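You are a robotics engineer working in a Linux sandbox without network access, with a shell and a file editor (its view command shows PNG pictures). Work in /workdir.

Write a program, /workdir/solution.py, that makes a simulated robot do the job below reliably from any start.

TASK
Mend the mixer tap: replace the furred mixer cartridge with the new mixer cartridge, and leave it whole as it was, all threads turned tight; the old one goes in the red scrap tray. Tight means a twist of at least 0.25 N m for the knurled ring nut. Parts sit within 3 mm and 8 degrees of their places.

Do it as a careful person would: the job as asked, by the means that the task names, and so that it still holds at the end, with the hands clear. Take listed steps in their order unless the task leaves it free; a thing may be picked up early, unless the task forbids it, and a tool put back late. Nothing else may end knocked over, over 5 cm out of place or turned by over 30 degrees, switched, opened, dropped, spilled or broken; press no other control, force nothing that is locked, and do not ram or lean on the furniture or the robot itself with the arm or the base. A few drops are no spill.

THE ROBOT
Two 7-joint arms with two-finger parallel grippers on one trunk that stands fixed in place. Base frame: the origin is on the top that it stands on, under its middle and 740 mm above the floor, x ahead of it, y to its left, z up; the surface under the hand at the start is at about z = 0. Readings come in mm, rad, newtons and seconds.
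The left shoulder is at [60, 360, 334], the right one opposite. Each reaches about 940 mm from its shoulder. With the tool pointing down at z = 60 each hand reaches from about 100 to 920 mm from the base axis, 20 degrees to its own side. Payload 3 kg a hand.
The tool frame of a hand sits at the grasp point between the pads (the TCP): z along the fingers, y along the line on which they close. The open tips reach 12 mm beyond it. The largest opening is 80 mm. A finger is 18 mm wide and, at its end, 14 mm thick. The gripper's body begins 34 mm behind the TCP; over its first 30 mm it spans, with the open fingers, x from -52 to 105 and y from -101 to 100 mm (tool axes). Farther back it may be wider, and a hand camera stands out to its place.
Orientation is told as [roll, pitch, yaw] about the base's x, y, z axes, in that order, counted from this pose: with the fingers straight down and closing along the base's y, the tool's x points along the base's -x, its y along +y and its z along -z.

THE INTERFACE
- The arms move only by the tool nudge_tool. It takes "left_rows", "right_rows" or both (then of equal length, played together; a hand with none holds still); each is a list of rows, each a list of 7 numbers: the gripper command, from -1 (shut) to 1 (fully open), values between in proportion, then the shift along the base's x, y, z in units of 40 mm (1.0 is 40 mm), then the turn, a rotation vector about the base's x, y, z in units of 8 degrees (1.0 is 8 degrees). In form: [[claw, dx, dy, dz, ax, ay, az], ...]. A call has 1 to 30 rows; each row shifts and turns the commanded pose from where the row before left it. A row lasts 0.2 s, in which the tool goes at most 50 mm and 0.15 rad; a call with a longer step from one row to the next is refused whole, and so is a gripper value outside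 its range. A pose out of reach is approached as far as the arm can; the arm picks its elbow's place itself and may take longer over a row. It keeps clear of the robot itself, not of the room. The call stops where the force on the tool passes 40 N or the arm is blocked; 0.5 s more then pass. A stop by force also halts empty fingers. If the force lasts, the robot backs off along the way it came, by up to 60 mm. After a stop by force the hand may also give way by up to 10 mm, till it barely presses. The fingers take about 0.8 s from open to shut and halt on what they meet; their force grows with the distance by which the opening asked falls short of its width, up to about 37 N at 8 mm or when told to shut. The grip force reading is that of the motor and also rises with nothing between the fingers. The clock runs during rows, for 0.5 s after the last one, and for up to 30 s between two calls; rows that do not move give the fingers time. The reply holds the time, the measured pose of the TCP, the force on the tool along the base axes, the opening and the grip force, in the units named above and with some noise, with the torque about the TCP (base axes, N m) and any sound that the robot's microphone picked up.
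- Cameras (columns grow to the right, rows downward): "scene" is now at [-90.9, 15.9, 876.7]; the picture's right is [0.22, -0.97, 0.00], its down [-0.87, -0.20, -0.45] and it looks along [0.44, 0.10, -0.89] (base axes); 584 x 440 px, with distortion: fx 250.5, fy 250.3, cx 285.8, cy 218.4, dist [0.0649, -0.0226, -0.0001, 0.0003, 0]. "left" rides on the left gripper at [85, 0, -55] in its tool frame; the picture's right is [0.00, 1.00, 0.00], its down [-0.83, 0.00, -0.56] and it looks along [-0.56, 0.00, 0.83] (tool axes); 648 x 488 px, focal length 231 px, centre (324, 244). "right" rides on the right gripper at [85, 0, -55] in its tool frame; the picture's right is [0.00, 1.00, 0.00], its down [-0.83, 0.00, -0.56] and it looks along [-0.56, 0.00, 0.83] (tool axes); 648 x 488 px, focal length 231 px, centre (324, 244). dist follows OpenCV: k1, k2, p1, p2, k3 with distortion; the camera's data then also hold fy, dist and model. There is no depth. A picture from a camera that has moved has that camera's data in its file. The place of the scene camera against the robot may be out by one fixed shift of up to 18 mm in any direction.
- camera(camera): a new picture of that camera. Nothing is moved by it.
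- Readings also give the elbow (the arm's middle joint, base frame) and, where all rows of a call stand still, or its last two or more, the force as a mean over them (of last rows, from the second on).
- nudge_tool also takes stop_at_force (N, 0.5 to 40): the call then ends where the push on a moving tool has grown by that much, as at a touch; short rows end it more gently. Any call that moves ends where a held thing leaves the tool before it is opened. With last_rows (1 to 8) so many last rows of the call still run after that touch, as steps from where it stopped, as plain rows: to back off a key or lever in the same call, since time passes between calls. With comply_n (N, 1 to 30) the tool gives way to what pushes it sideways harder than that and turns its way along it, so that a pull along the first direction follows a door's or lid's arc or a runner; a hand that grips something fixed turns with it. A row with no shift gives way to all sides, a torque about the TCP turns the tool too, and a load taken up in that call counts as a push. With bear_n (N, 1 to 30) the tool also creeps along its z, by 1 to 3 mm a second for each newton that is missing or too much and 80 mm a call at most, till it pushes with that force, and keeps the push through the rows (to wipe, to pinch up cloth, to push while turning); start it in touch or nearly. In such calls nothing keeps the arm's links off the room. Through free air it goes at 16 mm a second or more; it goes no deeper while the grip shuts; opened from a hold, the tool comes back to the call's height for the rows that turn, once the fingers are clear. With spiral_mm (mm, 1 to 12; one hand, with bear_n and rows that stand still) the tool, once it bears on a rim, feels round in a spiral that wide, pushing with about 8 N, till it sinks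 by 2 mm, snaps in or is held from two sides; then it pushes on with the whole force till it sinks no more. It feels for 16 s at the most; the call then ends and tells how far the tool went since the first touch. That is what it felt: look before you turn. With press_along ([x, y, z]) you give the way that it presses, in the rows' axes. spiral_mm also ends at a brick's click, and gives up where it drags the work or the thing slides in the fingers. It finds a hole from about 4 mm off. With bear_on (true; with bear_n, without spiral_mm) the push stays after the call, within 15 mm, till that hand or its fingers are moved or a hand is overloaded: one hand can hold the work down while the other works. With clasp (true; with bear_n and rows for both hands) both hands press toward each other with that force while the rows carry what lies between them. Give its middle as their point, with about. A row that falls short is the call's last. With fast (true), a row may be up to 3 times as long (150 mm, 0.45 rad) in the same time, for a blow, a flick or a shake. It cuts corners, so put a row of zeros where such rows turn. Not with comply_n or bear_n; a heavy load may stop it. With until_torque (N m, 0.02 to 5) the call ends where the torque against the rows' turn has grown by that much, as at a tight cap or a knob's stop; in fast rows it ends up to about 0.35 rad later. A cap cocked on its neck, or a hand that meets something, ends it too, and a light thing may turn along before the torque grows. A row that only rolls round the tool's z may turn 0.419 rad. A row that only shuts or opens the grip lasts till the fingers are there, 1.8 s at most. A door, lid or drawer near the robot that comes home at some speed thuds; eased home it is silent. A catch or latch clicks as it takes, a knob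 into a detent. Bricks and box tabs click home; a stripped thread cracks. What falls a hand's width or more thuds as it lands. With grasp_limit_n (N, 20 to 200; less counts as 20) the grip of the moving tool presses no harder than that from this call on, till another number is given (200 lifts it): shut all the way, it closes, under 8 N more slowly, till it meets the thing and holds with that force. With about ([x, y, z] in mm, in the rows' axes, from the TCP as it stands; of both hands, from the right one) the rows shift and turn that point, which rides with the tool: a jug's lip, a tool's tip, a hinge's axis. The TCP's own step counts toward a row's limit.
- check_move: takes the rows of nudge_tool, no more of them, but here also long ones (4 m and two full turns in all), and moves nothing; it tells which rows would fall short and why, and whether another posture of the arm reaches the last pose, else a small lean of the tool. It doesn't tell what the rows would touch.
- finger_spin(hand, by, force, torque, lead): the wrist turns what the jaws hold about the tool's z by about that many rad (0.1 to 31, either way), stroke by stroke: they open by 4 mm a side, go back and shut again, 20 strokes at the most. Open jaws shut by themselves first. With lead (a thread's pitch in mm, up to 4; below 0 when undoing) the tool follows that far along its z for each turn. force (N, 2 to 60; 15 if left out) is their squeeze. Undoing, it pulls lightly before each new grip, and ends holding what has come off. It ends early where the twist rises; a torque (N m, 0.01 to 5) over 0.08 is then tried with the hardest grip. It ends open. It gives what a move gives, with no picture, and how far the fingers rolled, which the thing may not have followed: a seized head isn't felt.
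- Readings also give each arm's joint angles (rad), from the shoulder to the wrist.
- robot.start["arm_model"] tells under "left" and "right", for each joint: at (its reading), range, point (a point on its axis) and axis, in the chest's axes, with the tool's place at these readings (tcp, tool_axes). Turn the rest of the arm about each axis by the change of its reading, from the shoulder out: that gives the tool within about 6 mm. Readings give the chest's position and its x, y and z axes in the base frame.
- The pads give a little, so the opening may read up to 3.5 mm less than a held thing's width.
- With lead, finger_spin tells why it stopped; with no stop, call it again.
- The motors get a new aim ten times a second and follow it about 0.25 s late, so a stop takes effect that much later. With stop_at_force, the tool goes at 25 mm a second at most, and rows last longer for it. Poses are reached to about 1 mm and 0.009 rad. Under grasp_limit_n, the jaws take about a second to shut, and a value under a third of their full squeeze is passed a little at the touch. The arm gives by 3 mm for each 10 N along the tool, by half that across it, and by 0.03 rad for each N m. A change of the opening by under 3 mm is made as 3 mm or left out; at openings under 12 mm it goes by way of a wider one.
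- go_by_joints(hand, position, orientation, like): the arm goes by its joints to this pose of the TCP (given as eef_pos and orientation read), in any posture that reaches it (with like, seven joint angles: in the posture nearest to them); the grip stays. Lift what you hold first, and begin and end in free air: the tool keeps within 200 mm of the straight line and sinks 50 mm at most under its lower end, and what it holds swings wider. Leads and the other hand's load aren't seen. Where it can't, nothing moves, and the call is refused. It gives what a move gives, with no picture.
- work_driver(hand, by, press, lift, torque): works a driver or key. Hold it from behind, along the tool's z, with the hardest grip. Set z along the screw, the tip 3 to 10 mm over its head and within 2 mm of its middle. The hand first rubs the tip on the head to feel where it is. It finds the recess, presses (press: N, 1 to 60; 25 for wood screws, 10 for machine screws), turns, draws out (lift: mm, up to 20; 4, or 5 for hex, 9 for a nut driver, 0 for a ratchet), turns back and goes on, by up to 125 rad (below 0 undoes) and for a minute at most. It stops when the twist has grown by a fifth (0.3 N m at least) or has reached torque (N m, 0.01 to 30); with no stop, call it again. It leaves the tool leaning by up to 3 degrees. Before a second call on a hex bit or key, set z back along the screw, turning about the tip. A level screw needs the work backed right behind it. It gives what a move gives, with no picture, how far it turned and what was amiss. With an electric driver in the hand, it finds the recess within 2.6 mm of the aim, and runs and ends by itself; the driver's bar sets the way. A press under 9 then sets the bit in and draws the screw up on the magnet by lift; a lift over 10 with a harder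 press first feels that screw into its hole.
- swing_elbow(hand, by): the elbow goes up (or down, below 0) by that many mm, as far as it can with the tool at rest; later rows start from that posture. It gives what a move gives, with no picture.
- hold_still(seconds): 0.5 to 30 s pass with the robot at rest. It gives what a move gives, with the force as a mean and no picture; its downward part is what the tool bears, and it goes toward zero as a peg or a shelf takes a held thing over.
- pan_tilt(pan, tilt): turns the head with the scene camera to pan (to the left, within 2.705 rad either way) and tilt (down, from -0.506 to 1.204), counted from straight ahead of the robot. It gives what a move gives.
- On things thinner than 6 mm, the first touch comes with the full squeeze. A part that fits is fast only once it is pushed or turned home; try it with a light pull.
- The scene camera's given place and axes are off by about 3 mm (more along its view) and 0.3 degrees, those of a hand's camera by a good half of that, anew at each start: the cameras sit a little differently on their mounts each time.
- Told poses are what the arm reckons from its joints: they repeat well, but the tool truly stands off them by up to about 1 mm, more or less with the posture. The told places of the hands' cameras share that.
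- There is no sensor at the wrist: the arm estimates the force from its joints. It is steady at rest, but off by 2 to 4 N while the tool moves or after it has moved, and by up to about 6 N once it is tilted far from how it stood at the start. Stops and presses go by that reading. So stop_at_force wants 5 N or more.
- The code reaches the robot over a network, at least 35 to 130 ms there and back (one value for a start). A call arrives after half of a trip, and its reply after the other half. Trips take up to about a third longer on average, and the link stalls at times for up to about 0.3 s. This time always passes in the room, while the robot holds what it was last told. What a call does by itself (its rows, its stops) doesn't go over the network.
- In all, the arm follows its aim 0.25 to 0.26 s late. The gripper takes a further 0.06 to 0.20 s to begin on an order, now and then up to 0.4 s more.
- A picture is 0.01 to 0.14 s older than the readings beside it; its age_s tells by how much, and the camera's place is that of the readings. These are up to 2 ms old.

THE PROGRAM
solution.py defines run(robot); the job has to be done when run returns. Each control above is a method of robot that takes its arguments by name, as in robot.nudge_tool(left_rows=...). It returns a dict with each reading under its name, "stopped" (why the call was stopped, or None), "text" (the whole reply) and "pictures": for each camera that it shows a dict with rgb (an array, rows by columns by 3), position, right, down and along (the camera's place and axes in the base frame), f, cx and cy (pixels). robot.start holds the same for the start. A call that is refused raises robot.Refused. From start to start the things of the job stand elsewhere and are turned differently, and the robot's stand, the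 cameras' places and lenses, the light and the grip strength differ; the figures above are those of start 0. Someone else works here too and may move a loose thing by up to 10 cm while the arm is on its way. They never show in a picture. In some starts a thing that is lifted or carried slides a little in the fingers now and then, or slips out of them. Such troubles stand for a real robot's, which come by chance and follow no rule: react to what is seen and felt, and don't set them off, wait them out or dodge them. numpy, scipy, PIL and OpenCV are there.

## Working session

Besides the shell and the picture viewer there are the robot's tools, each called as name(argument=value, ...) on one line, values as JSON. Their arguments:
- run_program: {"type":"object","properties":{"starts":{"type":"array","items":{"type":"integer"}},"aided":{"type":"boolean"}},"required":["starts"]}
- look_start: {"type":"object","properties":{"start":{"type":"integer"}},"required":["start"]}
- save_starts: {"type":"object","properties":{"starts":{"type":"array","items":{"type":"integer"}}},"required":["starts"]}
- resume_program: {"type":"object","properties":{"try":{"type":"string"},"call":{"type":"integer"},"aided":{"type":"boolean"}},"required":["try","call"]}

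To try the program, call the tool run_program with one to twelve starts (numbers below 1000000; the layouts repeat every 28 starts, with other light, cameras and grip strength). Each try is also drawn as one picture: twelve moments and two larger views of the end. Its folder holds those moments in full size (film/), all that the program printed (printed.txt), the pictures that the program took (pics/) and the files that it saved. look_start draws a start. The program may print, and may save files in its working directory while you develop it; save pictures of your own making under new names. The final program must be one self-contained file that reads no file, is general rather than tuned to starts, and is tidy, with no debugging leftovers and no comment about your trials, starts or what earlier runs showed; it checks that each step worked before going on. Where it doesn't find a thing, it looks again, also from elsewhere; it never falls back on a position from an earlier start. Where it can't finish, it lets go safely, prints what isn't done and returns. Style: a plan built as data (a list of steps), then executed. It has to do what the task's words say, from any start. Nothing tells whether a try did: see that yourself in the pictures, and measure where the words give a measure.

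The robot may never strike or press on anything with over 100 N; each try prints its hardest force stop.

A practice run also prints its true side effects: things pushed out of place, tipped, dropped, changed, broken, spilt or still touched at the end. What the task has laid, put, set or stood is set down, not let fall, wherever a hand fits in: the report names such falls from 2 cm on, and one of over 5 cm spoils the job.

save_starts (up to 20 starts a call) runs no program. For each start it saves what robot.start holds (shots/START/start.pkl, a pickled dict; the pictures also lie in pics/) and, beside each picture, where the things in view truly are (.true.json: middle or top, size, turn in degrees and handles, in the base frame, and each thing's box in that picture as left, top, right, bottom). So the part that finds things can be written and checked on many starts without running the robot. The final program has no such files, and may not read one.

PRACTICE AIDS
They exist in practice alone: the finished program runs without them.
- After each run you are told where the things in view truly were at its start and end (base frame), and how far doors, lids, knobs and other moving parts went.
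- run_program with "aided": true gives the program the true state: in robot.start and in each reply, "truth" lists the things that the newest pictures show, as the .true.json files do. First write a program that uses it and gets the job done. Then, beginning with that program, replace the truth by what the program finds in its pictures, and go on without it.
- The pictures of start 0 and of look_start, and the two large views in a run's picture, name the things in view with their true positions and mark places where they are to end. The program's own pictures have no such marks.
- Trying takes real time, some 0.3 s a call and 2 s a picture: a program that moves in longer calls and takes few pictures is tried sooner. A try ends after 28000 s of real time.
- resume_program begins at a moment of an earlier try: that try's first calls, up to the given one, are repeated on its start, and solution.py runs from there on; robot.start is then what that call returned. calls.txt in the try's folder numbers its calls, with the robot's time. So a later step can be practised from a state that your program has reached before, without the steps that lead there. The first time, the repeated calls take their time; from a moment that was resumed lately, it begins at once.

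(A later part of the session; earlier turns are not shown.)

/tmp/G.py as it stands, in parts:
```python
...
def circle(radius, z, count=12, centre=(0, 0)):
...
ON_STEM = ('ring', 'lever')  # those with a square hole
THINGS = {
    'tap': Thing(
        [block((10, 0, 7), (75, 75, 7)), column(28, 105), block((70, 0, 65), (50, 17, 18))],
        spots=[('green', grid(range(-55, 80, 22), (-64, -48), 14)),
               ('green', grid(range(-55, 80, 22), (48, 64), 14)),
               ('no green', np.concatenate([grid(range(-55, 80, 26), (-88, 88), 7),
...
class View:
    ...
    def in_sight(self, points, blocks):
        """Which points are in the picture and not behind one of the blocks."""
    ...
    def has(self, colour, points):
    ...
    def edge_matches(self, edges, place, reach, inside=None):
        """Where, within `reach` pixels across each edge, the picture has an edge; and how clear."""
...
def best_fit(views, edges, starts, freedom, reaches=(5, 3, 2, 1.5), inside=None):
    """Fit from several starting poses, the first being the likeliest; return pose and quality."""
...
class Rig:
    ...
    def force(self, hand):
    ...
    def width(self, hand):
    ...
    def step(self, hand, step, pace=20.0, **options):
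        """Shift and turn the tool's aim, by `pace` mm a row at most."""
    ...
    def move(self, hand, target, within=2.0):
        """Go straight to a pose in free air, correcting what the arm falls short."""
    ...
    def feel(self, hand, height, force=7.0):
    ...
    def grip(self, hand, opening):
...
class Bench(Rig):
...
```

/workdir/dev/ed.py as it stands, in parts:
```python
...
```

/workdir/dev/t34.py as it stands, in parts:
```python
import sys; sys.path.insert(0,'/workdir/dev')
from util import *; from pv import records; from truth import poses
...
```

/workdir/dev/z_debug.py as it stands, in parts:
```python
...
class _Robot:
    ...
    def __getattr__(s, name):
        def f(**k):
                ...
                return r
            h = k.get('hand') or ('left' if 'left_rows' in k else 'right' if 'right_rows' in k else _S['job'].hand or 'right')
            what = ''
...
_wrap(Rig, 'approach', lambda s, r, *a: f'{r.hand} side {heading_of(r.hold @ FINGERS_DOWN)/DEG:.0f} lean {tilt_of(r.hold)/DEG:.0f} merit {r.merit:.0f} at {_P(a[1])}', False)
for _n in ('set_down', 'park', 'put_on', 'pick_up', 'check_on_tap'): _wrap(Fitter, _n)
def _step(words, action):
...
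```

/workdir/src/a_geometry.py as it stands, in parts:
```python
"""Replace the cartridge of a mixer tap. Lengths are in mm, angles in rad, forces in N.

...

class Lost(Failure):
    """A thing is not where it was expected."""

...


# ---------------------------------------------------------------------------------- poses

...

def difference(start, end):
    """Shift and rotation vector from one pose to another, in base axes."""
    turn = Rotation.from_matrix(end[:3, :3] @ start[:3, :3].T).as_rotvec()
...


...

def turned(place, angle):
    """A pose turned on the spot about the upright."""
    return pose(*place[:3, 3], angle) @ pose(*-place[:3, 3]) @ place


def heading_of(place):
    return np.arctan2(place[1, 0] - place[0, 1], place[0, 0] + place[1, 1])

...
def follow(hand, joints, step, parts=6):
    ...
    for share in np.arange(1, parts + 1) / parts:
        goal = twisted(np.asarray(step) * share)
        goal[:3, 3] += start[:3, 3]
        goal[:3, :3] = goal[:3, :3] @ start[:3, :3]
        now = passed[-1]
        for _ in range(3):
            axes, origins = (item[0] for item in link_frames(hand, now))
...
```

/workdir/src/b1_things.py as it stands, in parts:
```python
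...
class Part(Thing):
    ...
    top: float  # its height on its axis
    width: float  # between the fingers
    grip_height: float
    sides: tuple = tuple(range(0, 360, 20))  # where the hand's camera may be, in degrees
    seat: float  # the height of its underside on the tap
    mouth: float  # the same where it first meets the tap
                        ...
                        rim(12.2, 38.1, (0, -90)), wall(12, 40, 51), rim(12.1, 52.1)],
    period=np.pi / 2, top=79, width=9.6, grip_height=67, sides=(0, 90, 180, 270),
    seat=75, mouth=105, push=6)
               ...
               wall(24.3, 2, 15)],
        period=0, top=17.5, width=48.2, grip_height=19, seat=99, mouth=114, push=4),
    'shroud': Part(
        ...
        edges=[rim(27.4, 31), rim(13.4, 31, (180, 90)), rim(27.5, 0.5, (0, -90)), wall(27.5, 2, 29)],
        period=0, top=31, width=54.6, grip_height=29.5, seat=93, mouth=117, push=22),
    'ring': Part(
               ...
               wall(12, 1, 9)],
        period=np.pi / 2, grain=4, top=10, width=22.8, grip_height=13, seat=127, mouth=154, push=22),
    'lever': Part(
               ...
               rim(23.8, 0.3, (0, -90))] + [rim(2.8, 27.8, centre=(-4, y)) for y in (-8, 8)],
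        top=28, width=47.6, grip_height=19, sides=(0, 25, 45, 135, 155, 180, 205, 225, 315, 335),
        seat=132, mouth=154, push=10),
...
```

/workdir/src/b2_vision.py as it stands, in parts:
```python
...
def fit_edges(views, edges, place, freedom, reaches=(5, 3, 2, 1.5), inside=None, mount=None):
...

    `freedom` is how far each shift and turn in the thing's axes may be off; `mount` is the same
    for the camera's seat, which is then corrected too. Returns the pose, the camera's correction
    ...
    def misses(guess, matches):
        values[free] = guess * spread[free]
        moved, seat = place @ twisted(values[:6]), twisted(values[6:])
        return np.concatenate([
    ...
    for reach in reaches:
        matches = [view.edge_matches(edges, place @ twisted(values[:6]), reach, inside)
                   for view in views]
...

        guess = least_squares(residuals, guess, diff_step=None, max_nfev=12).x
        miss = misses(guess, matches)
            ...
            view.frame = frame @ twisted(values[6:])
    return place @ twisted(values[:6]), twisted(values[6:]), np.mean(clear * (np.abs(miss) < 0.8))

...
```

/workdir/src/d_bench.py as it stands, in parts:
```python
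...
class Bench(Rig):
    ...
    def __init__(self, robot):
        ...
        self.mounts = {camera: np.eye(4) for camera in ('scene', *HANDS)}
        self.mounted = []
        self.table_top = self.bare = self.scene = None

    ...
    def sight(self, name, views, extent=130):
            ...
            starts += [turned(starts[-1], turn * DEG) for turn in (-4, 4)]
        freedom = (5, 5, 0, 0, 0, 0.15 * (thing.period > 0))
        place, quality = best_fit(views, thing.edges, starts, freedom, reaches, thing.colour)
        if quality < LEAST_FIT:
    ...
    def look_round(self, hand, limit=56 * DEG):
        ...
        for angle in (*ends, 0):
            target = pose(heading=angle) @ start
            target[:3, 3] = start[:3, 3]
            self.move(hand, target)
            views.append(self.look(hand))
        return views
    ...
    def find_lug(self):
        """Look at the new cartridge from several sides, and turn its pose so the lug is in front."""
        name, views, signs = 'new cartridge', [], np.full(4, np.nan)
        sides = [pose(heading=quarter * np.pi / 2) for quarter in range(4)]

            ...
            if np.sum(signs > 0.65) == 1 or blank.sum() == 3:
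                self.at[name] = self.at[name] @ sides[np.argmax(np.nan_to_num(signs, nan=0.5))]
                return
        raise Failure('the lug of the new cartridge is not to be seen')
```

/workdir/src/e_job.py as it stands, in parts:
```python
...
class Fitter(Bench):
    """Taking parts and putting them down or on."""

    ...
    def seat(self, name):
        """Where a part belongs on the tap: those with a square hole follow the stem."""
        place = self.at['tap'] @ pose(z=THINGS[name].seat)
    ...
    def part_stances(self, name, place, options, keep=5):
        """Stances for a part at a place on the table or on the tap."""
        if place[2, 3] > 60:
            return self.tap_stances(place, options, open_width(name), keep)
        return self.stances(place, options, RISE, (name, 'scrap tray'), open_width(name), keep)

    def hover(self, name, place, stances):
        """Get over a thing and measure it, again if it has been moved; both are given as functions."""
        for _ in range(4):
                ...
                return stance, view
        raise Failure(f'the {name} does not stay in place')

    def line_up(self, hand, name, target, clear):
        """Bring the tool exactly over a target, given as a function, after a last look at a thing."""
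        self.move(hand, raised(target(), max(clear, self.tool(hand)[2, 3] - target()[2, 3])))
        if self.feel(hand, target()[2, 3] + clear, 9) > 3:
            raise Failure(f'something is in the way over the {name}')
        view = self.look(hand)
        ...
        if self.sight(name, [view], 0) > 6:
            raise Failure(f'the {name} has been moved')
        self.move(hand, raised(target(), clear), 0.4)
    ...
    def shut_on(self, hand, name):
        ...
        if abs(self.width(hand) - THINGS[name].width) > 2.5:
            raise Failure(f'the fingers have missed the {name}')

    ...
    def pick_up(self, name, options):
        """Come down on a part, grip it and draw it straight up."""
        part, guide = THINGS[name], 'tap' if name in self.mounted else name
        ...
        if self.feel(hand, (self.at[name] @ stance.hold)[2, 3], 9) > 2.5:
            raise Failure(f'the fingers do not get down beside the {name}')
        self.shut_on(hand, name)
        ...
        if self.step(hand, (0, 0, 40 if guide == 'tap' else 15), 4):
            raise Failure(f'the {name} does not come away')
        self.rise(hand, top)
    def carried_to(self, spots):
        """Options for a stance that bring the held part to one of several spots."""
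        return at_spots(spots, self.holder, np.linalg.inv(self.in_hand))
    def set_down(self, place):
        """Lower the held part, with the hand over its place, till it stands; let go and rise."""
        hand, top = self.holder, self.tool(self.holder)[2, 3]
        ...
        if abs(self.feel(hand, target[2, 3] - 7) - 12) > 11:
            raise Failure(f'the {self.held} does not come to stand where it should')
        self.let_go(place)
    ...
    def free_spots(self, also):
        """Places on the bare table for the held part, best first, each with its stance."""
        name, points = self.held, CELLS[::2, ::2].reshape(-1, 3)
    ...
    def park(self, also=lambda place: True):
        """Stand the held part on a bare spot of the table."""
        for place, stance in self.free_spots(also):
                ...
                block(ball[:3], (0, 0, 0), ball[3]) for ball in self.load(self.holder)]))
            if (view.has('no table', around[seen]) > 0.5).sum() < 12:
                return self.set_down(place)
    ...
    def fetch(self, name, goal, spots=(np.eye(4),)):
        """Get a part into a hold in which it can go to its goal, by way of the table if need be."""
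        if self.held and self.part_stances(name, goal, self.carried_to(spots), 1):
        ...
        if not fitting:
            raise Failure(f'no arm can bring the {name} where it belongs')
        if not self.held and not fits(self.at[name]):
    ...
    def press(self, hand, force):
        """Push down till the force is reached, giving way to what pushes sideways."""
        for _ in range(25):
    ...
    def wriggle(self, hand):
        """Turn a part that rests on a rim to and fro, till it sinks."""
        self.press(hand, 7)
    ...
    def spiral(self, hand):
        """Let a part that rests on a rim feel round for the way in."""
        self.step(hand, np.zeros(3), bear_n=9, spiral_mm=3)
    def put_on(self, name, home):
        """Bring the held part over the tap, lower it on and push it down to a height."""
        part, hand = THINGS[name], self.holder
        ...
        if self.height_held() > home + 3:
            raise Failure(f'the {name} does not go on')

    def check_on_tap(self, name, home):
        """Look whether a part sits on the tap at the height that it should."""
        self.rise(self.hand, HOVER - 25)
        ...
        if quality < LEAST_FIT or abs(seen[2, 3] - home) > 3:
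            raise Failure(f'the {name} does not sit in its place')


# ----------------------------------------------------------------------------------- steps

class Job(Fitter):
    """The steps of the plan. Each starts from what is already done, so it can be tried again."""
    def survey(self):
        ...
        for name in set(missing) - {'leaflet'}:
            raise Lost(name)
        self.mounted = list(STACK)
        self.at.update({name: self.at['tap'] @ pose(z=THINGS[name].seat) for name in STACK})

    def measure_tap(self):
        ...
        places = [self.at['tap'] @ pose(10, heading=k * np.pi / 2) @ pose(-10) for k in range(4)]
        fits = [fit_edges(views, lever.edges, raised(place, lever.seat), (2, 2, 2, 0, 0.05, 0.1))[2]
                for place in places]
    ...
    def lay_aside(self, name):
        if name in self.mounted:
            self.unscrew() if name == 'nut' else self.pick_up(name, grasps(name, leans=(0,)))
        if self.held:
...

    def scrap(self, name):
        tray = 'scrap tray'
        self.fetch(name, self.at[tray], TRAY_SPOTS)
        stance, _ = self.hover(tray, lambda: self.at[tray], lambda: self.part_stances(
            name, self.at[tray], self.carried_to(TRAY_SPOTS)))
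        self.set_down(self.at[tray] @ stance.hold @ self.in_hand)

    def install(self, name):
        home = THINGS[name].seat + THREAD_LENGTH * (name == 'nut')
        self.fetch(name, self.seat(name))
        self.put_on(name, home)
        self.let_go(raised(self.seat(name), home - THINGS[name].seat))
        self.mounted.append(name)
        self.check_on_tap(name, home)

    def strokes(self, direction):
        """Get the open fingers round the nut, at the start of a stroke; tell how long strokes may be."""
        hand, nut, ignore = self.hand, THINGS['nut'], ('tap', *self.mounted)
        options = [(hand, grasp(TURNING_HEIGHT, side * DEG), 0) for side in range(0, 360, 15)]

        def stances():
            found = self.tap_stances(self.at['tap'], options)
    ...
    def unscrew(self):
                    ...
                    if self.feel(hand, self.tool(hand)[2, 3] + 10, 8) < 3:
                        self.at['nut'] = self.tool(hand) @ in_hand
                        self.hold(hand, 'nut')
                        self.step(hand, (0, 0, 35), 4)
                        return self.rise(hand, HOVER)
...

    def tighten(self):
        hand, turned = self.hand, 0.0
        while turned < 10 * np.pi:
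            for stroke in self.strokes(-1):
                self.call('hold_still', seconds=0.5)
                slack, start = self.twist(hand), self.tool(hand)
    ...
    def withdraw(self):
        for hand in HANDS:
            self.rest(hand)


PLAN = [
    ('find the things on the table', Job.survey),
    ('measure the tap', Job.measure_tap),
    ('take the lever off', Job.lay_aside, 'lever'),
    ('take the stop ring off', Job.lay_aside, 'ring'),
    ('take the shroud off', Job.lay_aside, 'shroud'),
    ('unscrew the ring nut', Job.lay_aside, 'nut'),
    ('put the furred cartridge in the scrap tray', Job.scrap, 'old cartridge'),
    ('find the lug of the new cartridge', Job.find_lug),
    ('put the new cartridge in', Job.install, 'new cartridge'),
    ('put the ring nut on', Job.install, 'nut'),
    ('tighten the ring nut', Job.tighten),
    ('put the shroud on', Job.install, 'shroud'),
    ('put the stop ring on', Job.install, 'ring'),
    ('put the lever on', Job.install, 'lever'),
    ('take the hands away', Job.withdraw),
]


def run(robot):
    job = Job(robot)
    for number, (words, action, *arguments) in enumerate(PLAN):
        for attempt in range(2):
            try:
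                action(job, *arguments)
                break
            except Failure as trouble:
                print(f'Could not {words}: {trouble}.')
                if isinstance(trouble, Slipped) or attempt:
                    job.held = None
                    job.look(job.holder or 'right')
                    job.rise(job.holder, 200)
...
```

View /workdir/m0.png

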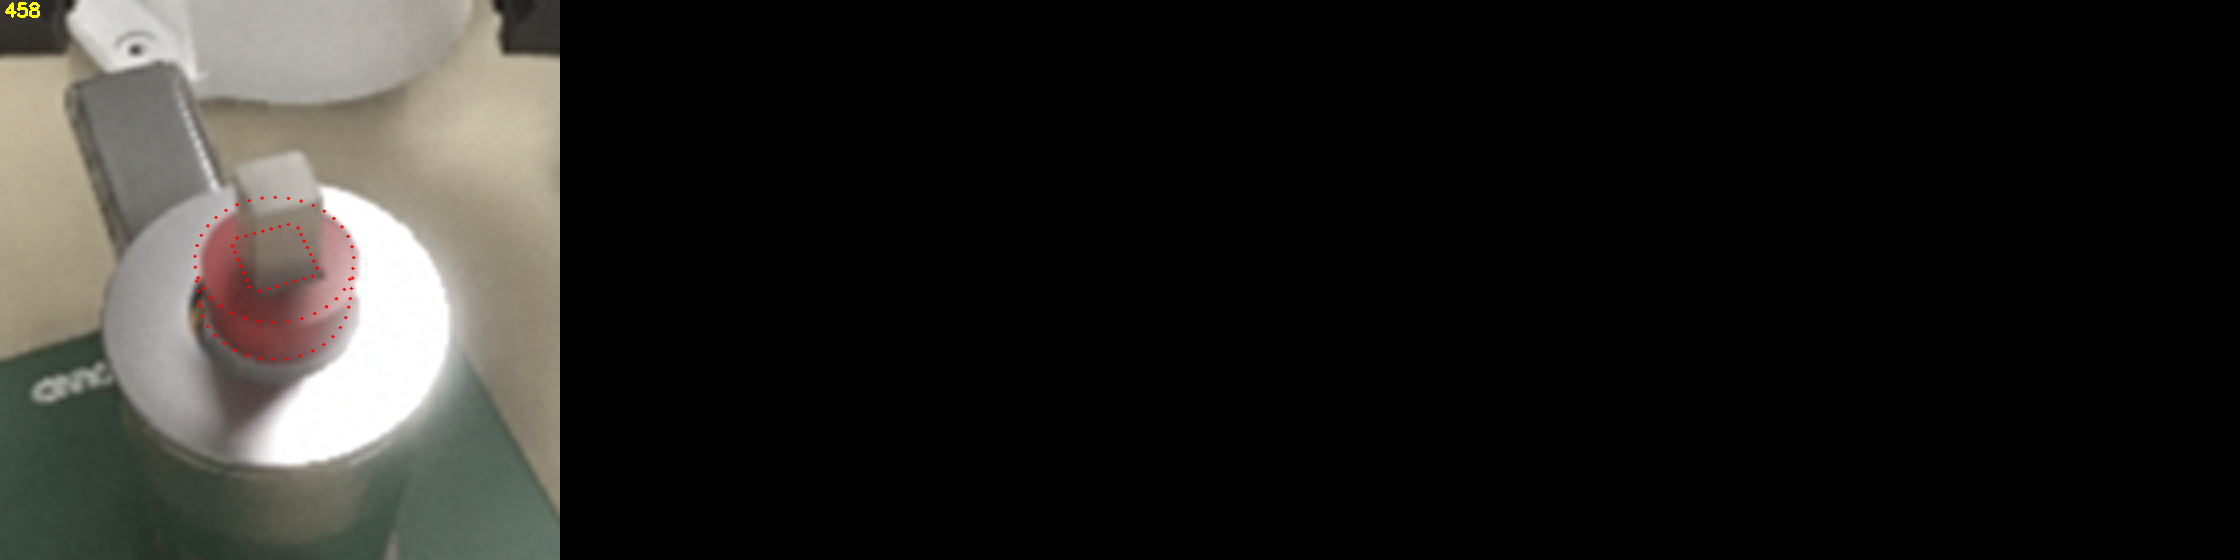

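```bash
cd /workdir && for r in runs/02[345]*; do grep -A400 "===== put the lever on" $r/log.txt 2>/dev/null | grep "PIC" | tail -1 | grep -o "tap([^)]*)\|lever([^)]*)\|new c([^)]*)" | sed 's/(.*,h/ /; s/)//' | tr '\n' ' '; grep -A400 "===== put the lever on" $r/log.txt 2>/dev/null | grep "STEM\|sight_held" | tail -2 | sed 's/.*ERR [a-z ]*: [^ ]* [^ ]* [^ ]* \([^ ]*\).*/e\1/' | tr '\n' ' '; grep -q "put the lever on" $r/log.txt 2>/dev/null && echo $r; done
cat > /tmp/e1.py <<'E'
import sys; sys.path.insert(0,'/workdir/dev')
from ed import *
between('a_', "class Lost(", "# ------", "")
between('a_', "def difference(", "def difference(start, end):xx" if 0 else "    \"\"\"Shift and rotation vector from", '''def stepped(place, step):
    """A pose shifted and turned on the spot, in base axes."""
    result = twisted(step)
    result[:3, :3] = result[:3, :3] @ place[:3, :3]
    result[:3, 3] += place[:3, 3]
    return result


def difference(start, end):
''')
between('a_', "def turned(", "def heading_of(", '''def turned(place, angle):
    return stepped(place, (0, 0, 0, 0, 0, angle))


''')
sub('a_', """        goal = twisted(np.asarray(step) * share)
        goal[:3, 3] += start[:3, 3]
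        goal[:3, :3] = goal[:3, :3] @ start[:3, :3]
        now = passed[-1]
""", """        goal, now = stepped(start, np.asarray(step) * share), passed[-1]
""")
sub('b2', "`freedom` is how far each shift and turn in the thing's axes may be off", "`freedom` is how far each shift and turn in base axes may be off")
sub('b2', "moved, seat = place @ twisted(values[:6]), twisted(values[6:])", "moved, seat = stepped(place, values[:6]), twisted(values[6:])")
sub('b2', "view.edge_matches(edges, place @ twisted(values[:6]), reach, inside)", "view.edge_matches(edges, stepped(place, values[:6]), reach, inside)")
sub('b2', "    return place @ twisted(values[:6]), twisted(values[6:]),", "    return stepped(place, values[:6]), twisted(values[6:]),")
sub('b2', "residuals, guess, diff_step=None, max_nfev", "residuals, guess, max_nfev")
sub('d_', "        freedom = (5, 5, 0, 0, 0, 0.15 * (thing.period > 0))\n", "        freedom = (5, 5, 0, 0, 0, 0.15 * (thing.period > 0 or tilt_of(believed) > 0.5))\n")
sub('d_', """            raise Lost(name)
        self.put_at(name, place)
        return max(apart(place, believed), 30 * abs(difference(believed, place)[5]))
""", """            self.astray[name] = believed
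            raise Failure(f'the {name} is not to be seen')
        self.put_at(name, place)
        moved = max(apart(place, believed), 30 * abs(difference(believed, place)[5]))
        if name == 'new cartridge' and self.lug_seen and moved > 10:
            self.lug_seen = False
            raise Failure(f'the {name} has been moved')
        return moved
""")
sub('d_', "        self.mounted = []\n", "        self.mounted, self.lug_seen = [], False\n")
sub('d_', """            target = pose(heading=angle) @ start
            target[:3, 3] = start[:3, 3]
            self.move(hand, target)
""", """            self.move(hand, turned(start, angle))
""")
sub('d_', """        name, views, signs = 'new cartridge', [], np.full(4, np.nan)
""", """        if self.lug_seen:
            return
        name, views, signs = 'new cartridge', [], np.full(4, np.nan)
""")
sub('d_', """nan=0.5))]
""", """nan=0.5))]
                self.lug_seen = True
""")
sub('b1', """    width: float  # between the fingers
    grip_height: float
""", """    width: float  # between the fingers
    grip_height: float
    waist: tuple  # the height and width at which it is taken from the side
""")
sub('b1', "width=9.6, grip_height=67,", "width=9.6, grip_height=67, waist=(51, 23.8),")
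sub('b1', "width=48.2, grip_height=19,", "width=48.2, grip_height=18, waist=(9, 48.2),")
sub('b1', "width=54.6, grip_height=29.5,", "width=54.6, grip_height=29, waist=(16, 54.6),")
sub('b1', "width=22.8, grip_height=13,", "width=22.8, grip_height=13, waist=(5, 22.8),")
sub('b1', "width=47.6, grip_height=19, sides=(0, 25, 45, 135, 155, 180, 205, 225, 315, 335),", "width=47.6, grip_height=17, waist=(6, 47.6),\n        sides=(0, 20, 38, 142, 160, 180, 200, 218, 322, 340),")
E
python3 /tmp/e1.py
cat > src/e_fitter.py <<'E'


# ------------------------------------------------------------------------------- handling

HOVER = 215.0  # the tool's height over the tap
RISE, LIFT = 110.0, 70.0  # how far the tool goes straight up from the table, empty and laden
LEANS = (0, -15, 15, -30, 30, -45, 45)


def grasps(name, leans=LEANS):
    """The ways to take a part from above, as options for a stance."""
    part = THINGS[name]
    holds = [(part.grip_height, side, 0) for side in part.sides]
    if 'cartridge' in name and any(leans):
        holds += [(part.waist[0], side, -20) for side in range(15, 360, 30)]
    return [(hand, grasp(height + abs(lean) / 10, side * DEG, lean * DEG), bonus - abs(lean))
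            for hand in HANDS for height, side, bonus in holds for lean in leans]


def open_width(name):
    return min(80.0, THINGS[name].waist[1] + 24)


def symmetries(name):
    """The turns that leave a part as it is, as spots; best is to put it back as it was."""
    count = {'nut': 6, 'shroud': 6, 'ring': 4}.get(name, 1)
    return [(pose(heading=2 * np.pi * k / count), -25 * (k > 0)) for k in range(count)]


def at_spots(spots, hand, hold):
    """Options for a stance that bring a part, held so, to one of several spots (pose, bonus)."""
    return [(hand, spot @ hold, bonus) for spot, bonus in spots]


def heights_of(name, place):
    return carry(place, THINGS[name].edges[:, 0])[:, 2]


class Fitter(Bench):
    """Taking parts and putting them down or on."""

    def __init__(self, robot):
        super().__init__(robot)
        self.hand = None  # the hand that works on the tap

    def seat(self, name):
        """Where a part belongs on the tap: those with a square hole follow the stem."""
        place = self.at['tap'] @ pose(z=THINGS[name].seat)
        if name in ON_STEM:
            place[:3, :3] = spin(2, heading_of(self.at[self.mounted[0]]))
        return place

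    def tap_stances(self, place, options, opening=80.0, keep=5):
        options = [option for option in options if option[0] == (self.hand or option[0])]
        rise = HOVER - (place @ options[0][1])[2, 3] if options else 0
        return self.stances(place, options, rise, ('tap', *self.mounted), opening, keep)

    def part_stances(self, name, place, options, keep=5):
        """Stances for a part at a place on the table or on the tap."""
        if place[2, 3] > 70:
            return self.tap_stances(place, options, open_width(name), keep)
        return self.stances(place, options, RISE, (name,), open_width(name), keep)

    def hover(self, name, place, stances):
        """Get over a thing and measure it, again if it has been moved; both are given as functions."""
        for _ in range(4):
            stance = self.approach(stances(), place())
            view = self.look(stance.hand)
            if self.held:
                self.sight_held(view)
            if self.sight(name, [view]) < 20:
                return stance, view
        raise Failure(f'the {name} does not stay in place')

    def line_up(self, hand, name, target, clear):
        """Bring the tool exactly over a target, given as a function, after a last look at a thing."""
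        self.move(hand, raised(target(), max(clear, self.tool(hand)[2, 3] - target()[2, 3])))
        if self.feel(hand, target()[2, 3] + clear, 9) > 3:
            raise Failure(f'something is in the way over the {name}')
        view = self.look(hand)
        if self.held:
            self.sight_held(view)
        if self.sight(name, [view], 0) > 6:
            raise Failure(f'the {name} has been moved')
        self.move(hand, raised(target(), clear), 0.4)

    def rise(self, hand, height):
        self.move(hand, raised(self.tool(hand), max(0, height - self.tool(hand)[2, 3])), 4)

    def shut_on(self, hand, name):
        self.grip(hand, 0)
        if np.abs(self.width(hand) - np.array([THINGS[name].width, THINGS[name].waist[1]])).min() > 2.5:
            raise Failure(f'the fingers have missed the {name}')

    def hold(self, hand, name, place):
        """Note that the fingers have a part; they centre it, and square a cartridge's stem up."""
        self.held, self.holder, self.held_width = name, hand, self.width(hand)
        self.in_hand = np.linalg.inv(self.tool(hand)) @ place
        self.in_hand[1, 3] -= carry(self.in_hand, np.array([0, 0, THINGS[name].waist[0]]))[1]
        if self.held_width < 15:
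            self.in_hand = self.in_hand @ pose(heading=wrap(
                np.arctan2(self.in_hand[1, 1], self.in_hand[1, 0]), np.pi / 2))
        self.at.pop(name, None)
        if name in self.mounted:
            self.mounted.remove(name)

    def let_go(self, place):
        name, self.held = self.held, None
        self.at[name] = place
        if place[2, 3] > 70:
            self.mounted.append(name)
        self.grip(self.holder, open_width(name))

    def pick_up(self, name, options):
        """Come down on a part, grip it and draw it straight up."""
        guide = 'tap' if name in self.mounted else name
        stance, _ = self.hover(guide, lambda: self.at[name],
                               lambda: self.part_stances(name, self.at[name], options))
        hand, low = stance.hand, self.aim[2, 3]
        self.opening[hand] = open_width(name)
        self.line_up(hand, guide, lambda: self.at[name] @ stance.hold,
                     heights_of(name, self.at[name]).max() - low + 20)
        if self.feel(hand, low, 9) > 2.5:
            raise Failure(f'the fingers do not get down beside the {name}')
        self.shut_on(hand, name)
        self.hold(hand, name, self.at[name])
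        if self.step(hand, (0, 0, 40 if guide == 'tap' else 15), 4):
            self.let_go(self.tool(hand) @ self.in_hand)
            raise Failure(f'the {name} does not come away')
        self.rise(hand, HOVER if guide == 'tap' else low + LIFT)

    def carried_to(self, spots):
        """Options for a stance that bring the held part to one of several spots."""
        return at_spots(spots, self.holder, np.linalg.inv(self.in_hand))

    def set_down(self, place):
        """Lower the held part, with the hand over its place, till it stands; let go and rise."""
        hand, target = self.holder, place @ np.linalg.inv(self.in_hand)
        self.move(hand, raised(target, 30))
        if abs(self.feel(hand, target[2, 3] - 7) - 12) > 11:
            raise Failure(f'the {self.held} does not come to stand where it should')
        self.let_go(place)
        self.rise(hand, target[2, 3] + RISE)

    def free_spots(self, also):
        """Places on the bare table for the held part, best first, each with its stance."""
        name, points = self.held, CELLS[::2, ::2].reshape(-1, 3)
        scrap = placed(self.at['scrap tray'], [column(45, 85)])
        gap = block_gap(self.blocks() + scrap, points[:, None] + (0, 0, 15), np.zeros(1))
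        room = np.minimum(self.cells(self.bare, points), gap)
        cost = np.linalg.norm(points - self.at['tap'][:3, 3], axis=1) / 10 - np.minimum(room, 75)
        balls, tried, found = np.array(THINGS[name].balls), room < 45, []
        for k in np.argsort(cost):
            if len(found) == 4:
                break
            if tried[k]:
                continue
            tried |= np.linalg.norm(points - points[k], axis=1) < 45
            place = pose(*points[k])
            spots = [(spot, 0) for spot in (pose(heading=n * 30 * DEG) for n in range(12)) if (
                self.cells(self.bare, carry(place @ spot, balls[:, :3])) > balls[:, 3] + 15).all()]
            for stance in self.stances(place, self.carried_to(spots), LIFT, (), open_width(name), 2):
                if also(place @ stance.hold @ self.in_hand):
                    found.append((cost[k] - stance.merit, place, stance))
                    break
        return [item[1:] for item in sorted(found, key=lambda item: item[0])]

    def park(self, also=lambda place: True):
        """Stand the held part on a bare spot of the table."""
        name, hand = self.held, self.holder
        for place, stance in self.free_spots(also):
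            self.approach([stance], place)
            place = place @ pose(heading=heading_of(stance.hold @ self.in_hand))
            view = self.look(hand)
            self.sight_held(view)
            around = carry(place, np.concatenate([circle(r, 0, 24) for r in (10, 25, 40)]))
            seen = view.in_sight(around, placed(self.tool(hand), [
                block(ball[:3], (0, 0, 0), ball[3]) for ball in self.load(hand)]))
            if (view.has('no table', around[seen]) > 0.5).sum() < 12:
                self.set_down(place)
                return self.sight(name, [self.look(hand)], 20)
        raise Failure(f'there is no room on the table for the {name}')

    def fetch(self, name, goal, spots):
        """Get a part into a hold in which it can go to its goal, by way of the table if need be."""
        if self.held and self.part_stances(name, goal, self.carried_to(spots), 1):
            return
        fitting = []

        def fits(place):
            return self.part_stances(name, place, fitting, 1)

        for leans in (LEANS[:1], LEANS[1:5])[:1 + ('cartridge' in name)]:
            fitting += [(hand, hold, bonus + stance.merit / 2) for hand, hold, bonus in grasps(name, leans)
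                        for stance in self.part_stances(name, goal, at_spots(spots, hand, hold), 1)]
            if not self.held and any(stance.merit > 0 for stance in fits(self.at[name])):
                break
        if not fitting:
            raise Failure(f'no arm can bring the {name} where it belongs')
        if not self.held and not fits(self.at[name]):
            self.pick_up(name, grasps(name))
        if self.held:
            self.park(fits)
        self.pick_up(name, fitting)

    def press(self, hand, force):
        """Push down till the force is reached, giving way to what pushes sideways."""
        for _ in range(25):
            felt = self.force(hand)
            if felt[2] >= force:
                return
            self.step(hand, (*np.clip(0.1 * felt[:2], -0.8, 0.8), -np.clip((force - felt[2]) / 5, 0.6, 1.5)))

    def height_held(self):
        return (self.tool(self.holder) @ self.in_hand)[2, 3]

    def wriggle(self, hand):
        """Turn a part that rests on a rim to and fro, till it sinks."""
        self.press(hand, 7)
        resting = self.height_held()
        for turn in [2] * 4 + [-4] * 2 + [-2] * 4 + [4] * 2:
            self.step(hand, (0, 0, 0, 0, 0, turn * DEG))
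            if self.height_held() < resting - 0.8:
                return

    def spiral(self, hand):
        """Let a part that rests on a rim feel round for the way in."""
        self.step(hand, np.zeros(3), bear_n=9, spiral_mm=3)

    def put_on(self, name, home):
        """Bring the held part over the tap, lower it on and push it down to a height."""
        part, hand, spots = THINGS[name], self.holder, symmetries(name)
        stance, view = self.hover('tap', lambda: self.seat(name), lambda: self.part_stances(
            name, self.seat(name), self.carried_to(spots)))
        self.in_hand = self.in_hand @ max((spot.T for spot, _ in spots),
                                          key=lambda spot: np.trace(stance.hold @ self.in_hand @ spot))
        if name in ON_STEM:
            self.sight_stem(view)
        self.line_up(hand, 'tap', lambda: self.seat(name) @ np.linalg.inv(self.in_hand),
                     part.mouth - part.seat + 5)
        bottom = self.tool(hand)[2, 3] - self.height_held() + home - 3
        self.feel(hand, bottom)
        for coax in (self.wriggle, self.spiral, self.wriggle):
            if self.height_held() > home + 4:
                coax(hand)
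                self.feel(hand, bottom)
        if self.height_held() < home + 6:
            self.press(hand, part.push)
        if self.height_held() > home + 3:
            raise Failure(f'the {name} does not go on')

    def check_on_tap(self, name, home):
        """Look whether a part sits on the tap at the height that it should."""
        self.rise(self.hand, HOVER - 25)
        view = self.look(self.hand)
        self.sight('tap', [view], 0)
        seen, quality = best_fit([view], THINGS[name].edges, [raised(self.at[name], up) for up in (0, 6, 12)],
                                 (0.4, 0.4, 4, 0, 0, 0.1))
        self.rise(self.hand, HOVER)
        if quality < LEAST_FIT or abs(seen[2, 3] - home) > 3.5:
            raise Failure(f'the {name} does not sit in its place')
E
cat > src/f_rescue.py <<'E'


# --------------------------------------------------------------------------------- mishaps

class Rescuer(Fitter):
    """Finding what has been moved or has fallen, and standing it up again."""

    def get_clear(self):
        """Open empty fingers, and draw low hands straight up."""
        for hand in HANDS:
            if not self.opening[hand] and not (self.held and hand == self.holder):
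                self.grip(hand, self.width(hand) + 24)
            tool = self.tool(hand)
            over_tap = 'tap' in self.at and apart(tool, self.at['tap']) < 130
            self.rise(hand, HOVER if over_tap else RISE + 20)

    def recover(self, name):
        self.look(self.holder or 'right')
        self.overview()
        raise SystemExit
E
python3 - <<'E'
s=open('/workdir/src/e_job.py').read()
s=s[s.index("\n\n# ----------------------------------------------------------------------------------- steps"):]
open('/workdir/src/g_job.py','w').write(s)
E
rm src/e_job.py
cat > /tmp/e1.py <<'E'
import sys; sys.path.insert(0,'/workdir/dev')
from ed import *
sub('g_', "class Job(Fitter):", '''TRAY_SPOTS = [(pose(x, y, 4, heading), -abs(x)) for heading in np.arange(8) * np.pi / 4
              for x, y in ((0, 0), (22, 22), (22, -22), (-22, 22), (-22, -22))]
PITCH, THREAD_LENGTH = 1.5, 4.8
TURNING_HEIGHT = 122.0  # the fingers have the nut and the palm is clear of the stem
TIGHT = 0.42  # N m
ATTEMPTS = 8


class Job(Rescuer):''')
sub('g_', "            raise Lost(name)\n", "            raise Failure(f'the {name} is not to be seen')\n")
sub('g_', "(2, 2, 2, 0, 0.05, 0.1)", "(2, 2, 2, 0.04, 0.04, 0.1)")
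sub('g_', "grasps(name, leans=(0,))", "grasps(name, LEANS[:1])")
between('g_', "    def scrap(self", "    def strokes(", '''    def scrap(self, name):
        tray = 'scrap tray'
        if self.held or not self.in_tray(name):
            self.fetch(name, self.at[tray], TRAY_SPOTS)
            stance, _ = self.hover(tray, lambda: self.at[tray], lambda: self.part_stances(
                name, self.at[tray], self.carried_to(TRAY_SPOTS)))
            self.set_down(self.at[tray] @ stance.hold @ self.in_hand)
            self.sight(name, [self.look(stance.hand)], 20)
        if not self.in_tray(name):
            raise Failure(f'the {name} is not in the tray')

    def install(self, name):
        home = THINGS[name].seat + THREAD_LENGTH * (name == 'nut')
        if name == 'new cartridge' and not self.held:
            self.find_lug()
        self.fetch(name, self.seat(name), symmetries(name))
        self.put_on(name, home)
        self.let_go(raised(self.seat(name), home - THINGS[name].seat))
        self.check_on_tap(name, home)

''')
sub('g_', """                        self.at['nut'] = self.tool(hand) @ in_hand
                        self.hold(hand, 'nut')
""", """                        self.hold(hand, 'nut', self.tool(hand) @ in_hand)
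""")
sub('g_', """    def tighten(self):
        hand, turned = self.hand, 0.0
""", """    def tighten(self):
        if 'nut' not in self.mounted:
            self.install('nut')
        hand, turned = self.hand, 0.0
""")
s=open('/workdir/src/g_job.py').read()
import re
s=re.sub(r'\bturned\b','total',s); open('/workdir/src/g_job.py','w').write(s)
sub('g_', """            self.rest(hand)

""", '''            self.rest(hand)

    def attempt(self, words, action, *arguments):
        """Do a step, putting right what goes wrong and trying again; tell whether it is done."""
        for count in range(ATTEMPTS):
            try:
                if count:
                    self.get_clear()
                    if self.held and (self.astray or count % 2 == 0):
                        self.lug_seen &= self.held != 'new cartridge'
                        self.park()
                    for name in list(self.astray):
                        self.recover(name)
                action(self, *arguments)
                return True
            except (Failure, self.robot.Refused) as trouble:
                print(f'Trying to {words}: {trouble}.')
                self.missed += [self.aim] * (self.aim is not None and not self.astray)
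        return False

    def give_up(self):
        """Put down what is held, and take the hands away."""
        for action in (self.get_clear, self.park, self.lower_and_open, self.get_clear, self.withdraw):
            try:
                if self.held or action in (self.get_clear, self.withdraw):
                    action()
            except (Failure, self.robot.Refused) as trouble:
                print(f'While letting go: {trouble}.')

''')
sub('f_', "    def recover(self", '''    def lower_and_open(self):
        """Put the held part down on whatever is below it."""
        self.feel(self.holder, 0)
        self.let_go(self.tool(self.holder) @ self.in_hand)

    def in_tray(self, name):
        middle = carry(np.linalg.inv(self.at['scrap tray']) @ self.at[name], np.array([0, 0, 30]))
        return np.abs(middle[:2]).max() < 55 and middle[2] < 45

    def recover(self''')
between('g_', "def run(robot):", None, '''def run(robot):
    job, steps = Job(robot), list(PLAN)
    try:
        while steps and job.attempt(*steps[0]):
            del steps[0]
    finally:
        if steps:
            job.give_up()
            print('Not done:', '; '.join(step[0] for step in steps))
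    if not steps:
        print('The tap is mended.')
''')
sub('/workdir/dev/z_debug.py', """            h = k.get('hand') or""", """            if name == 'check_move':
                if 'short' in r['text']: _L(f'#{_S["n"]} check', r['text'][:150])
                return r
            h = k.get('hand') or""")
sub('/workdir/dev/z_debug.py', "for _n in ('set_down',", "_wrap(Rig, 'slide', lambda s, r, *a: r, False)\n_wrap(Fitter, 'free_spots', lambda s, r, *a: len(r), False)\nfor _n in ('set_down',")
E
python3 /tmp/e1.py; ./build.sh; sed -n 1,12p src/a_geometry.py | tail -3; grep -n "Lost\|Slipped" src/*
```

```text
tap -178,t0 new c -179,t0 lever -173,t1 e2.2 e-4.1 runs/023_start12
tap -199,t0 new c -200,t0 lever -202,t1 e0.4 e2.5 runs/023_start9
tap -64,t0 new c -65,t0 lever -65,t2 e0.7 e-0.3 runs/024_start11
tap -170,t0 new c -172,t0 lever -173,t2 e-2.0 e-0.0 runs/025_start13
tap -197,t0 new c -198,t0 lever -198,t2 e-1.3 e0.4 runs/025_start14
tap -205,t0 new c -207,t0 lever -210,t1 e-3.3 e-0.0 runs/025_start21
tap -190,t0 new c -190,t0 lever -192,t1 e-2.3 e0.5 runs/025_start24
tap -147,t0 new c -147,t0 lever -147,t2 e-2.5 e1.5 runs/025_start25
tap -198,t0 new c -198,t0 lever -198,t2 e-0.6 e-0.3 runs/025_start27
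1792 solution.py
import numpy as np
from scipy.ndimage import map_coordinates
from scipy.optimize import least_squares
```

run_program(starts=[0,1,7,15,23,4], aided=true)

```text
start 0: the program ran to its end; ended at 839 s after 358 calls; force stops 0; side effects: none; picture: runs/030_start0/film.png
truly, at the start (base frame, mm): mixer tap middle [133.0, 153.0, 53.0], turned -75.0 degrees; tap lever middle [133.0, 153.0, 150.0], turned -75.0 degrees; chrome shroud middle [160.0, 160.0, 109.0], turned -75.0 degrees; red scrap tray top [223.0, -54.0, 4.0], turned -92.0 degrees; leaflet middle [451.0, 178.0, 133.0], turned -85.0 degrees; red scrap tray middle [223.0, -54.0, 15.0], turned -92.0 degrees; grey spares tray middle [211.0, 414.0, 6.0], turned -89.0 degrees
truly, at the end (base frame, mm): mixer tap middle [134.0, 153.0, 53.0], turned -75.0 degrees; new mixer cartridge middle [-1.0, 170.0, 40.0], turned 117.0 degrees; stop ring middle [280.0, 250.0, 5.0], turned 180.0 degrees; tap lever middle [386.0, -134.0, 18.0], turned -30.0 degrees; knurled ring nut middle [259.0, 311.0, 9.0], turned 15.0 degrees; chrome shroud middle [302.0, 90.0, 16.0], turned -120.0 degrees; furred mixer cartridge middle [222.0, -55.0, 44.0], turned -91.0 degrees; red scrap tray top [223.0, -54.0, 4.0], turned -92.0 degrees
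Trying to put the new cartridge in: no arm can get there.
Trying to put the new cartridge in: no arm can get there.
Trying to put the new cartridge in: no arm can get there.
Trying to put the new cartridge in: no arm can get there.
Trying to put the new cartridge in: no arm can get there.
Trying to put the new cartridge in: no arm can get there.
Trying to put the new cartridge in: no arm can get there.
Trying to put the new cartridge in: no arm can get there.
While letting go: no arm can get there.
Not done: put the new cartridge in; put the ring nut on; tighten the ring nut; put the shroud on; put the stop ring on; put the lever on; take the hands away

start 1: the program ran to its end; ended at 891 s after 546 calls; force stops 0; side effects: none; picture: runs/030_start1/film.png
truly, at the start (base frame, mm): mixer tap middle [94.0, 178.0, 53.0], turned -118.0 degrees; new mixer cartridge middle [219.0, 407.0, 44.0], turned -80.0 degrees; tap lever middle [94.0, 179.0, 150.0], turned -118.0 degrees; chrome shroud middle [119.0, 166.0, 109.0], turned -118.0 degrees; red scrap tray top [226.0, -54.0, 4.0], turned -87.0 degrees; leaflet middle [458.0, 183.0, 133.0], turned -80.0 degrees
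truly, at the end (base frame, mm): mixer tap middle [94.0, 178.0, 53.0], turned -118.0 degrees; new mixer cartridge middle [117.0, 167.0, 114.0], turned -118.0 degrees; stop ring middle [119.0, 166.0, 132.0], turned -119.0 degrees; tap lever middle [95.0, 181.0, 151.0], turned -122.0 degrees; knurled ring nut middle [119.0, 165.0, 108.0], turned -59.0 degrees; chrome shroud middle [119.0, 165.0, 109.0], turned -118.0 degrees; furred mixer cartridge middle [225.0, -53.0, 44.0], turned -132.0 degrees; red scrap tray top [226.0, -53.0, 4.0], turned -87.0 degrees
The tap is mended.

start 7: the program ran to its end; ended at 852 s after 534 calls; force stops 0; side effects: none; picture: runs/030_start7/film.png
truly, at the start (base frame, mm): mixer tap middle [120.0, 180.0, 53.0], turned -88.0 degrees; new mixer cartridge middle [256.0, 405.0, 44.0], turned -79.0 degrees; tap lever middle [119.0, 180.0, 150.0], turned -88.0 degrees; chrome shroud middle [147.0, 181.0, 109.0], turned -88.0 degrees; red scrap tray top [202.0, -49.0, 4.0], turned -61.0 degrees; leaflet middle [477.0, 200.0, 133.0], turned -96.0 degrees; grey spares tray middle [258.0, 405.0, 6.0], turned -79.0 degrees
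truly, at the end (base frame, mm): mixer tap middle [120.0, 180.0, 53.0], turned -88.0 degrees; new mixer cartridge middle [146.0, 181.0, 114.0], turned -86.0 degrees; tap lever middle [119.0, 180.0, 150.0], turned -89.0 degrees; chrome shroud middle [147.0, 181.0, 109.0], turned -88.0 degrees; furred mixer cartridge middle [201.0, -51.0, 44.0], turned -61.0 degrees; red scrap tray top [202.0, -49.0, 4.0], turned -61.0 degrees
The tap is mended.

start 15: the program ran to its end; ended at 982 s after 632 calls; force stops 1, the hardest at 40 N; side effects: none; picture: runs/030_start15/film.png
truly, at the start (base frame, mm): mixer tap middle [149.0, 193.0, 53.0], turned -80.0 degrees; new mixer cartridge middle [245.0, 413.0, 44.0], turned -89.0 degrees; tap lever middle [148.0, 193.0, 150.0], turned -80.0 degrees; chrome shroud middle [176.0, 198.0, 109.0], turned -80.0 degrees; red scrap tray top [219.0, 10.0, 4.0], turned -98.0 degrees; grey spares tray middle [246.0, 413.0, 6.0], turned -89.0 degrees; leaflet middle [451.0, 206.0, 133.0], turned -83.0 degrees
truly, at the end (base frame, mm): mixer tap middle [149.0, 194.0, 53.0], turned -80.0 degrees; stop ring middle [176.0, 199.0, 132.0], turned -81.0 degrees; tap lever middle [148.0, 195.0, 150.0], turned -81.0 degrees; knurled ring nut middle [176.0, 198.0, 108.0], turned -26.0 degrees; chrome shroud middle [176.0, 198.0, 109.0], turned -79.0 degrees; furred mixer cartridge middle [219.0, 9.0, 44.0], turned -53.0 degrees; red scrap tray top [219.0, 10.0, 4.0], turned -98.0 degrees
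Trying to put the lever on: the lever does not come away.
The tap is mended.

start 23: the program ran to its end; ended at 821 s after 491 calls; force stops 0; side effects: none; picture: runs/030_start23/film.png
truly, at the start (base frame, mm): mixer tap middle [186.0, 149.0, 53.0], turned -99.0 degrees; new mixer cartridge middle [264.0, 410.0, 44.0], turned -105.0 degrees; tap lever middle [186.0, 149.0, 150.0], turned -99.0 degrees; chrome shroud middle [213.0, 145.0, 109.0], turned -99.0 degrees; red scrap tray top [279.0, -65.0, 4.0], turned -76.0 degrees; grey spares tray middle [266.0, 409.0, 6.0], turned -105.0 degrees; leaflet middle [477.0, 254.0, 133.0], turned -84.0 degrees
truly, at the end (base frame, mm): mixer tap middle [187.0, 148.0, 53.0], turned -99.0 degrees; new mixer cartridge middle [213.0, 144.0, 114.0], turned -101.0 degrees; stop ring middle [214.0, 144.0, 132.0], turned -97.0 degrees; tap lever middle [187.0, 150.0, 150.0], turned -101.0 degrees; chrome shroud middle [214.0, 144.0, 109.0], turned -99.0 degrees; furred mixer cartridge middle [278.0, -65.0, 44.0], turned -121.0 degrees; red scrap tray top [279.0, -65.0, 4.0], turned -76.0 degrees
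The tap is mended.

start 4: the program ran to its end; ended at 1060 s after 569 calls; force stops 0; side effects: none; picture: runs/030_start4/film.png
truly, at the start (base frame, mm): mixer tap middle [136.0, -93.0, 53.0], turned 42.0 degrees; new mixer cartridge middle [-119.0, -174.0, 44.0], turned 48.0 degrees; tap lever middle [136.0, -93.0, 150.0], turned 42.0 degrees; chrome shroud middle [117.0, -73.0, 109.0], turned 42.0 degrees; red scrap tray top [232.0, 88.0, 4.0], turned 20.0 degrees
truly, at the end (base frame, mm): mixer tap middle [133.0, -90.0, 53.0], turned 41.0 degrees; new mixer cartridge middle [116.0, -70.0, 114.0], turned 41.0 degrees; stop ring middle [115.0, -69.0, 132.0], turned 39.0 degrees; tap lever middle [391.0, 7.0, 18.0], turned 150.0 degrees; chrome shroud middle [115.0, -69.0, 109.0], turned 42.0 degrees; furred mixer cartridge middle [234.0, 87.0, 44.0], turned 20.0 degrees; red scrap tray top [232.0, 88.0, 4.0], turned 20.0 degrees
Trying to put the new cartridge in: no arm can get there.
Trying to put the new cartridge in: no arm can get there.
Trying to put the ring nut on: no arm can get there.
Trying to put the ring nut on: no arm can get there.
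Trying to put the ring nut on: no arm can get there.
Trying to put the ring nut on: no arm can get there.
Trying to put the ring nut on: no arm can get there.
Trying to put the ring nut on: no arm can get there.
Trying to put the shroud on: no arm can get there.
Trying to put the lever on: the lever is not to be seen.
Not done: put the lever on; take the hands away
```

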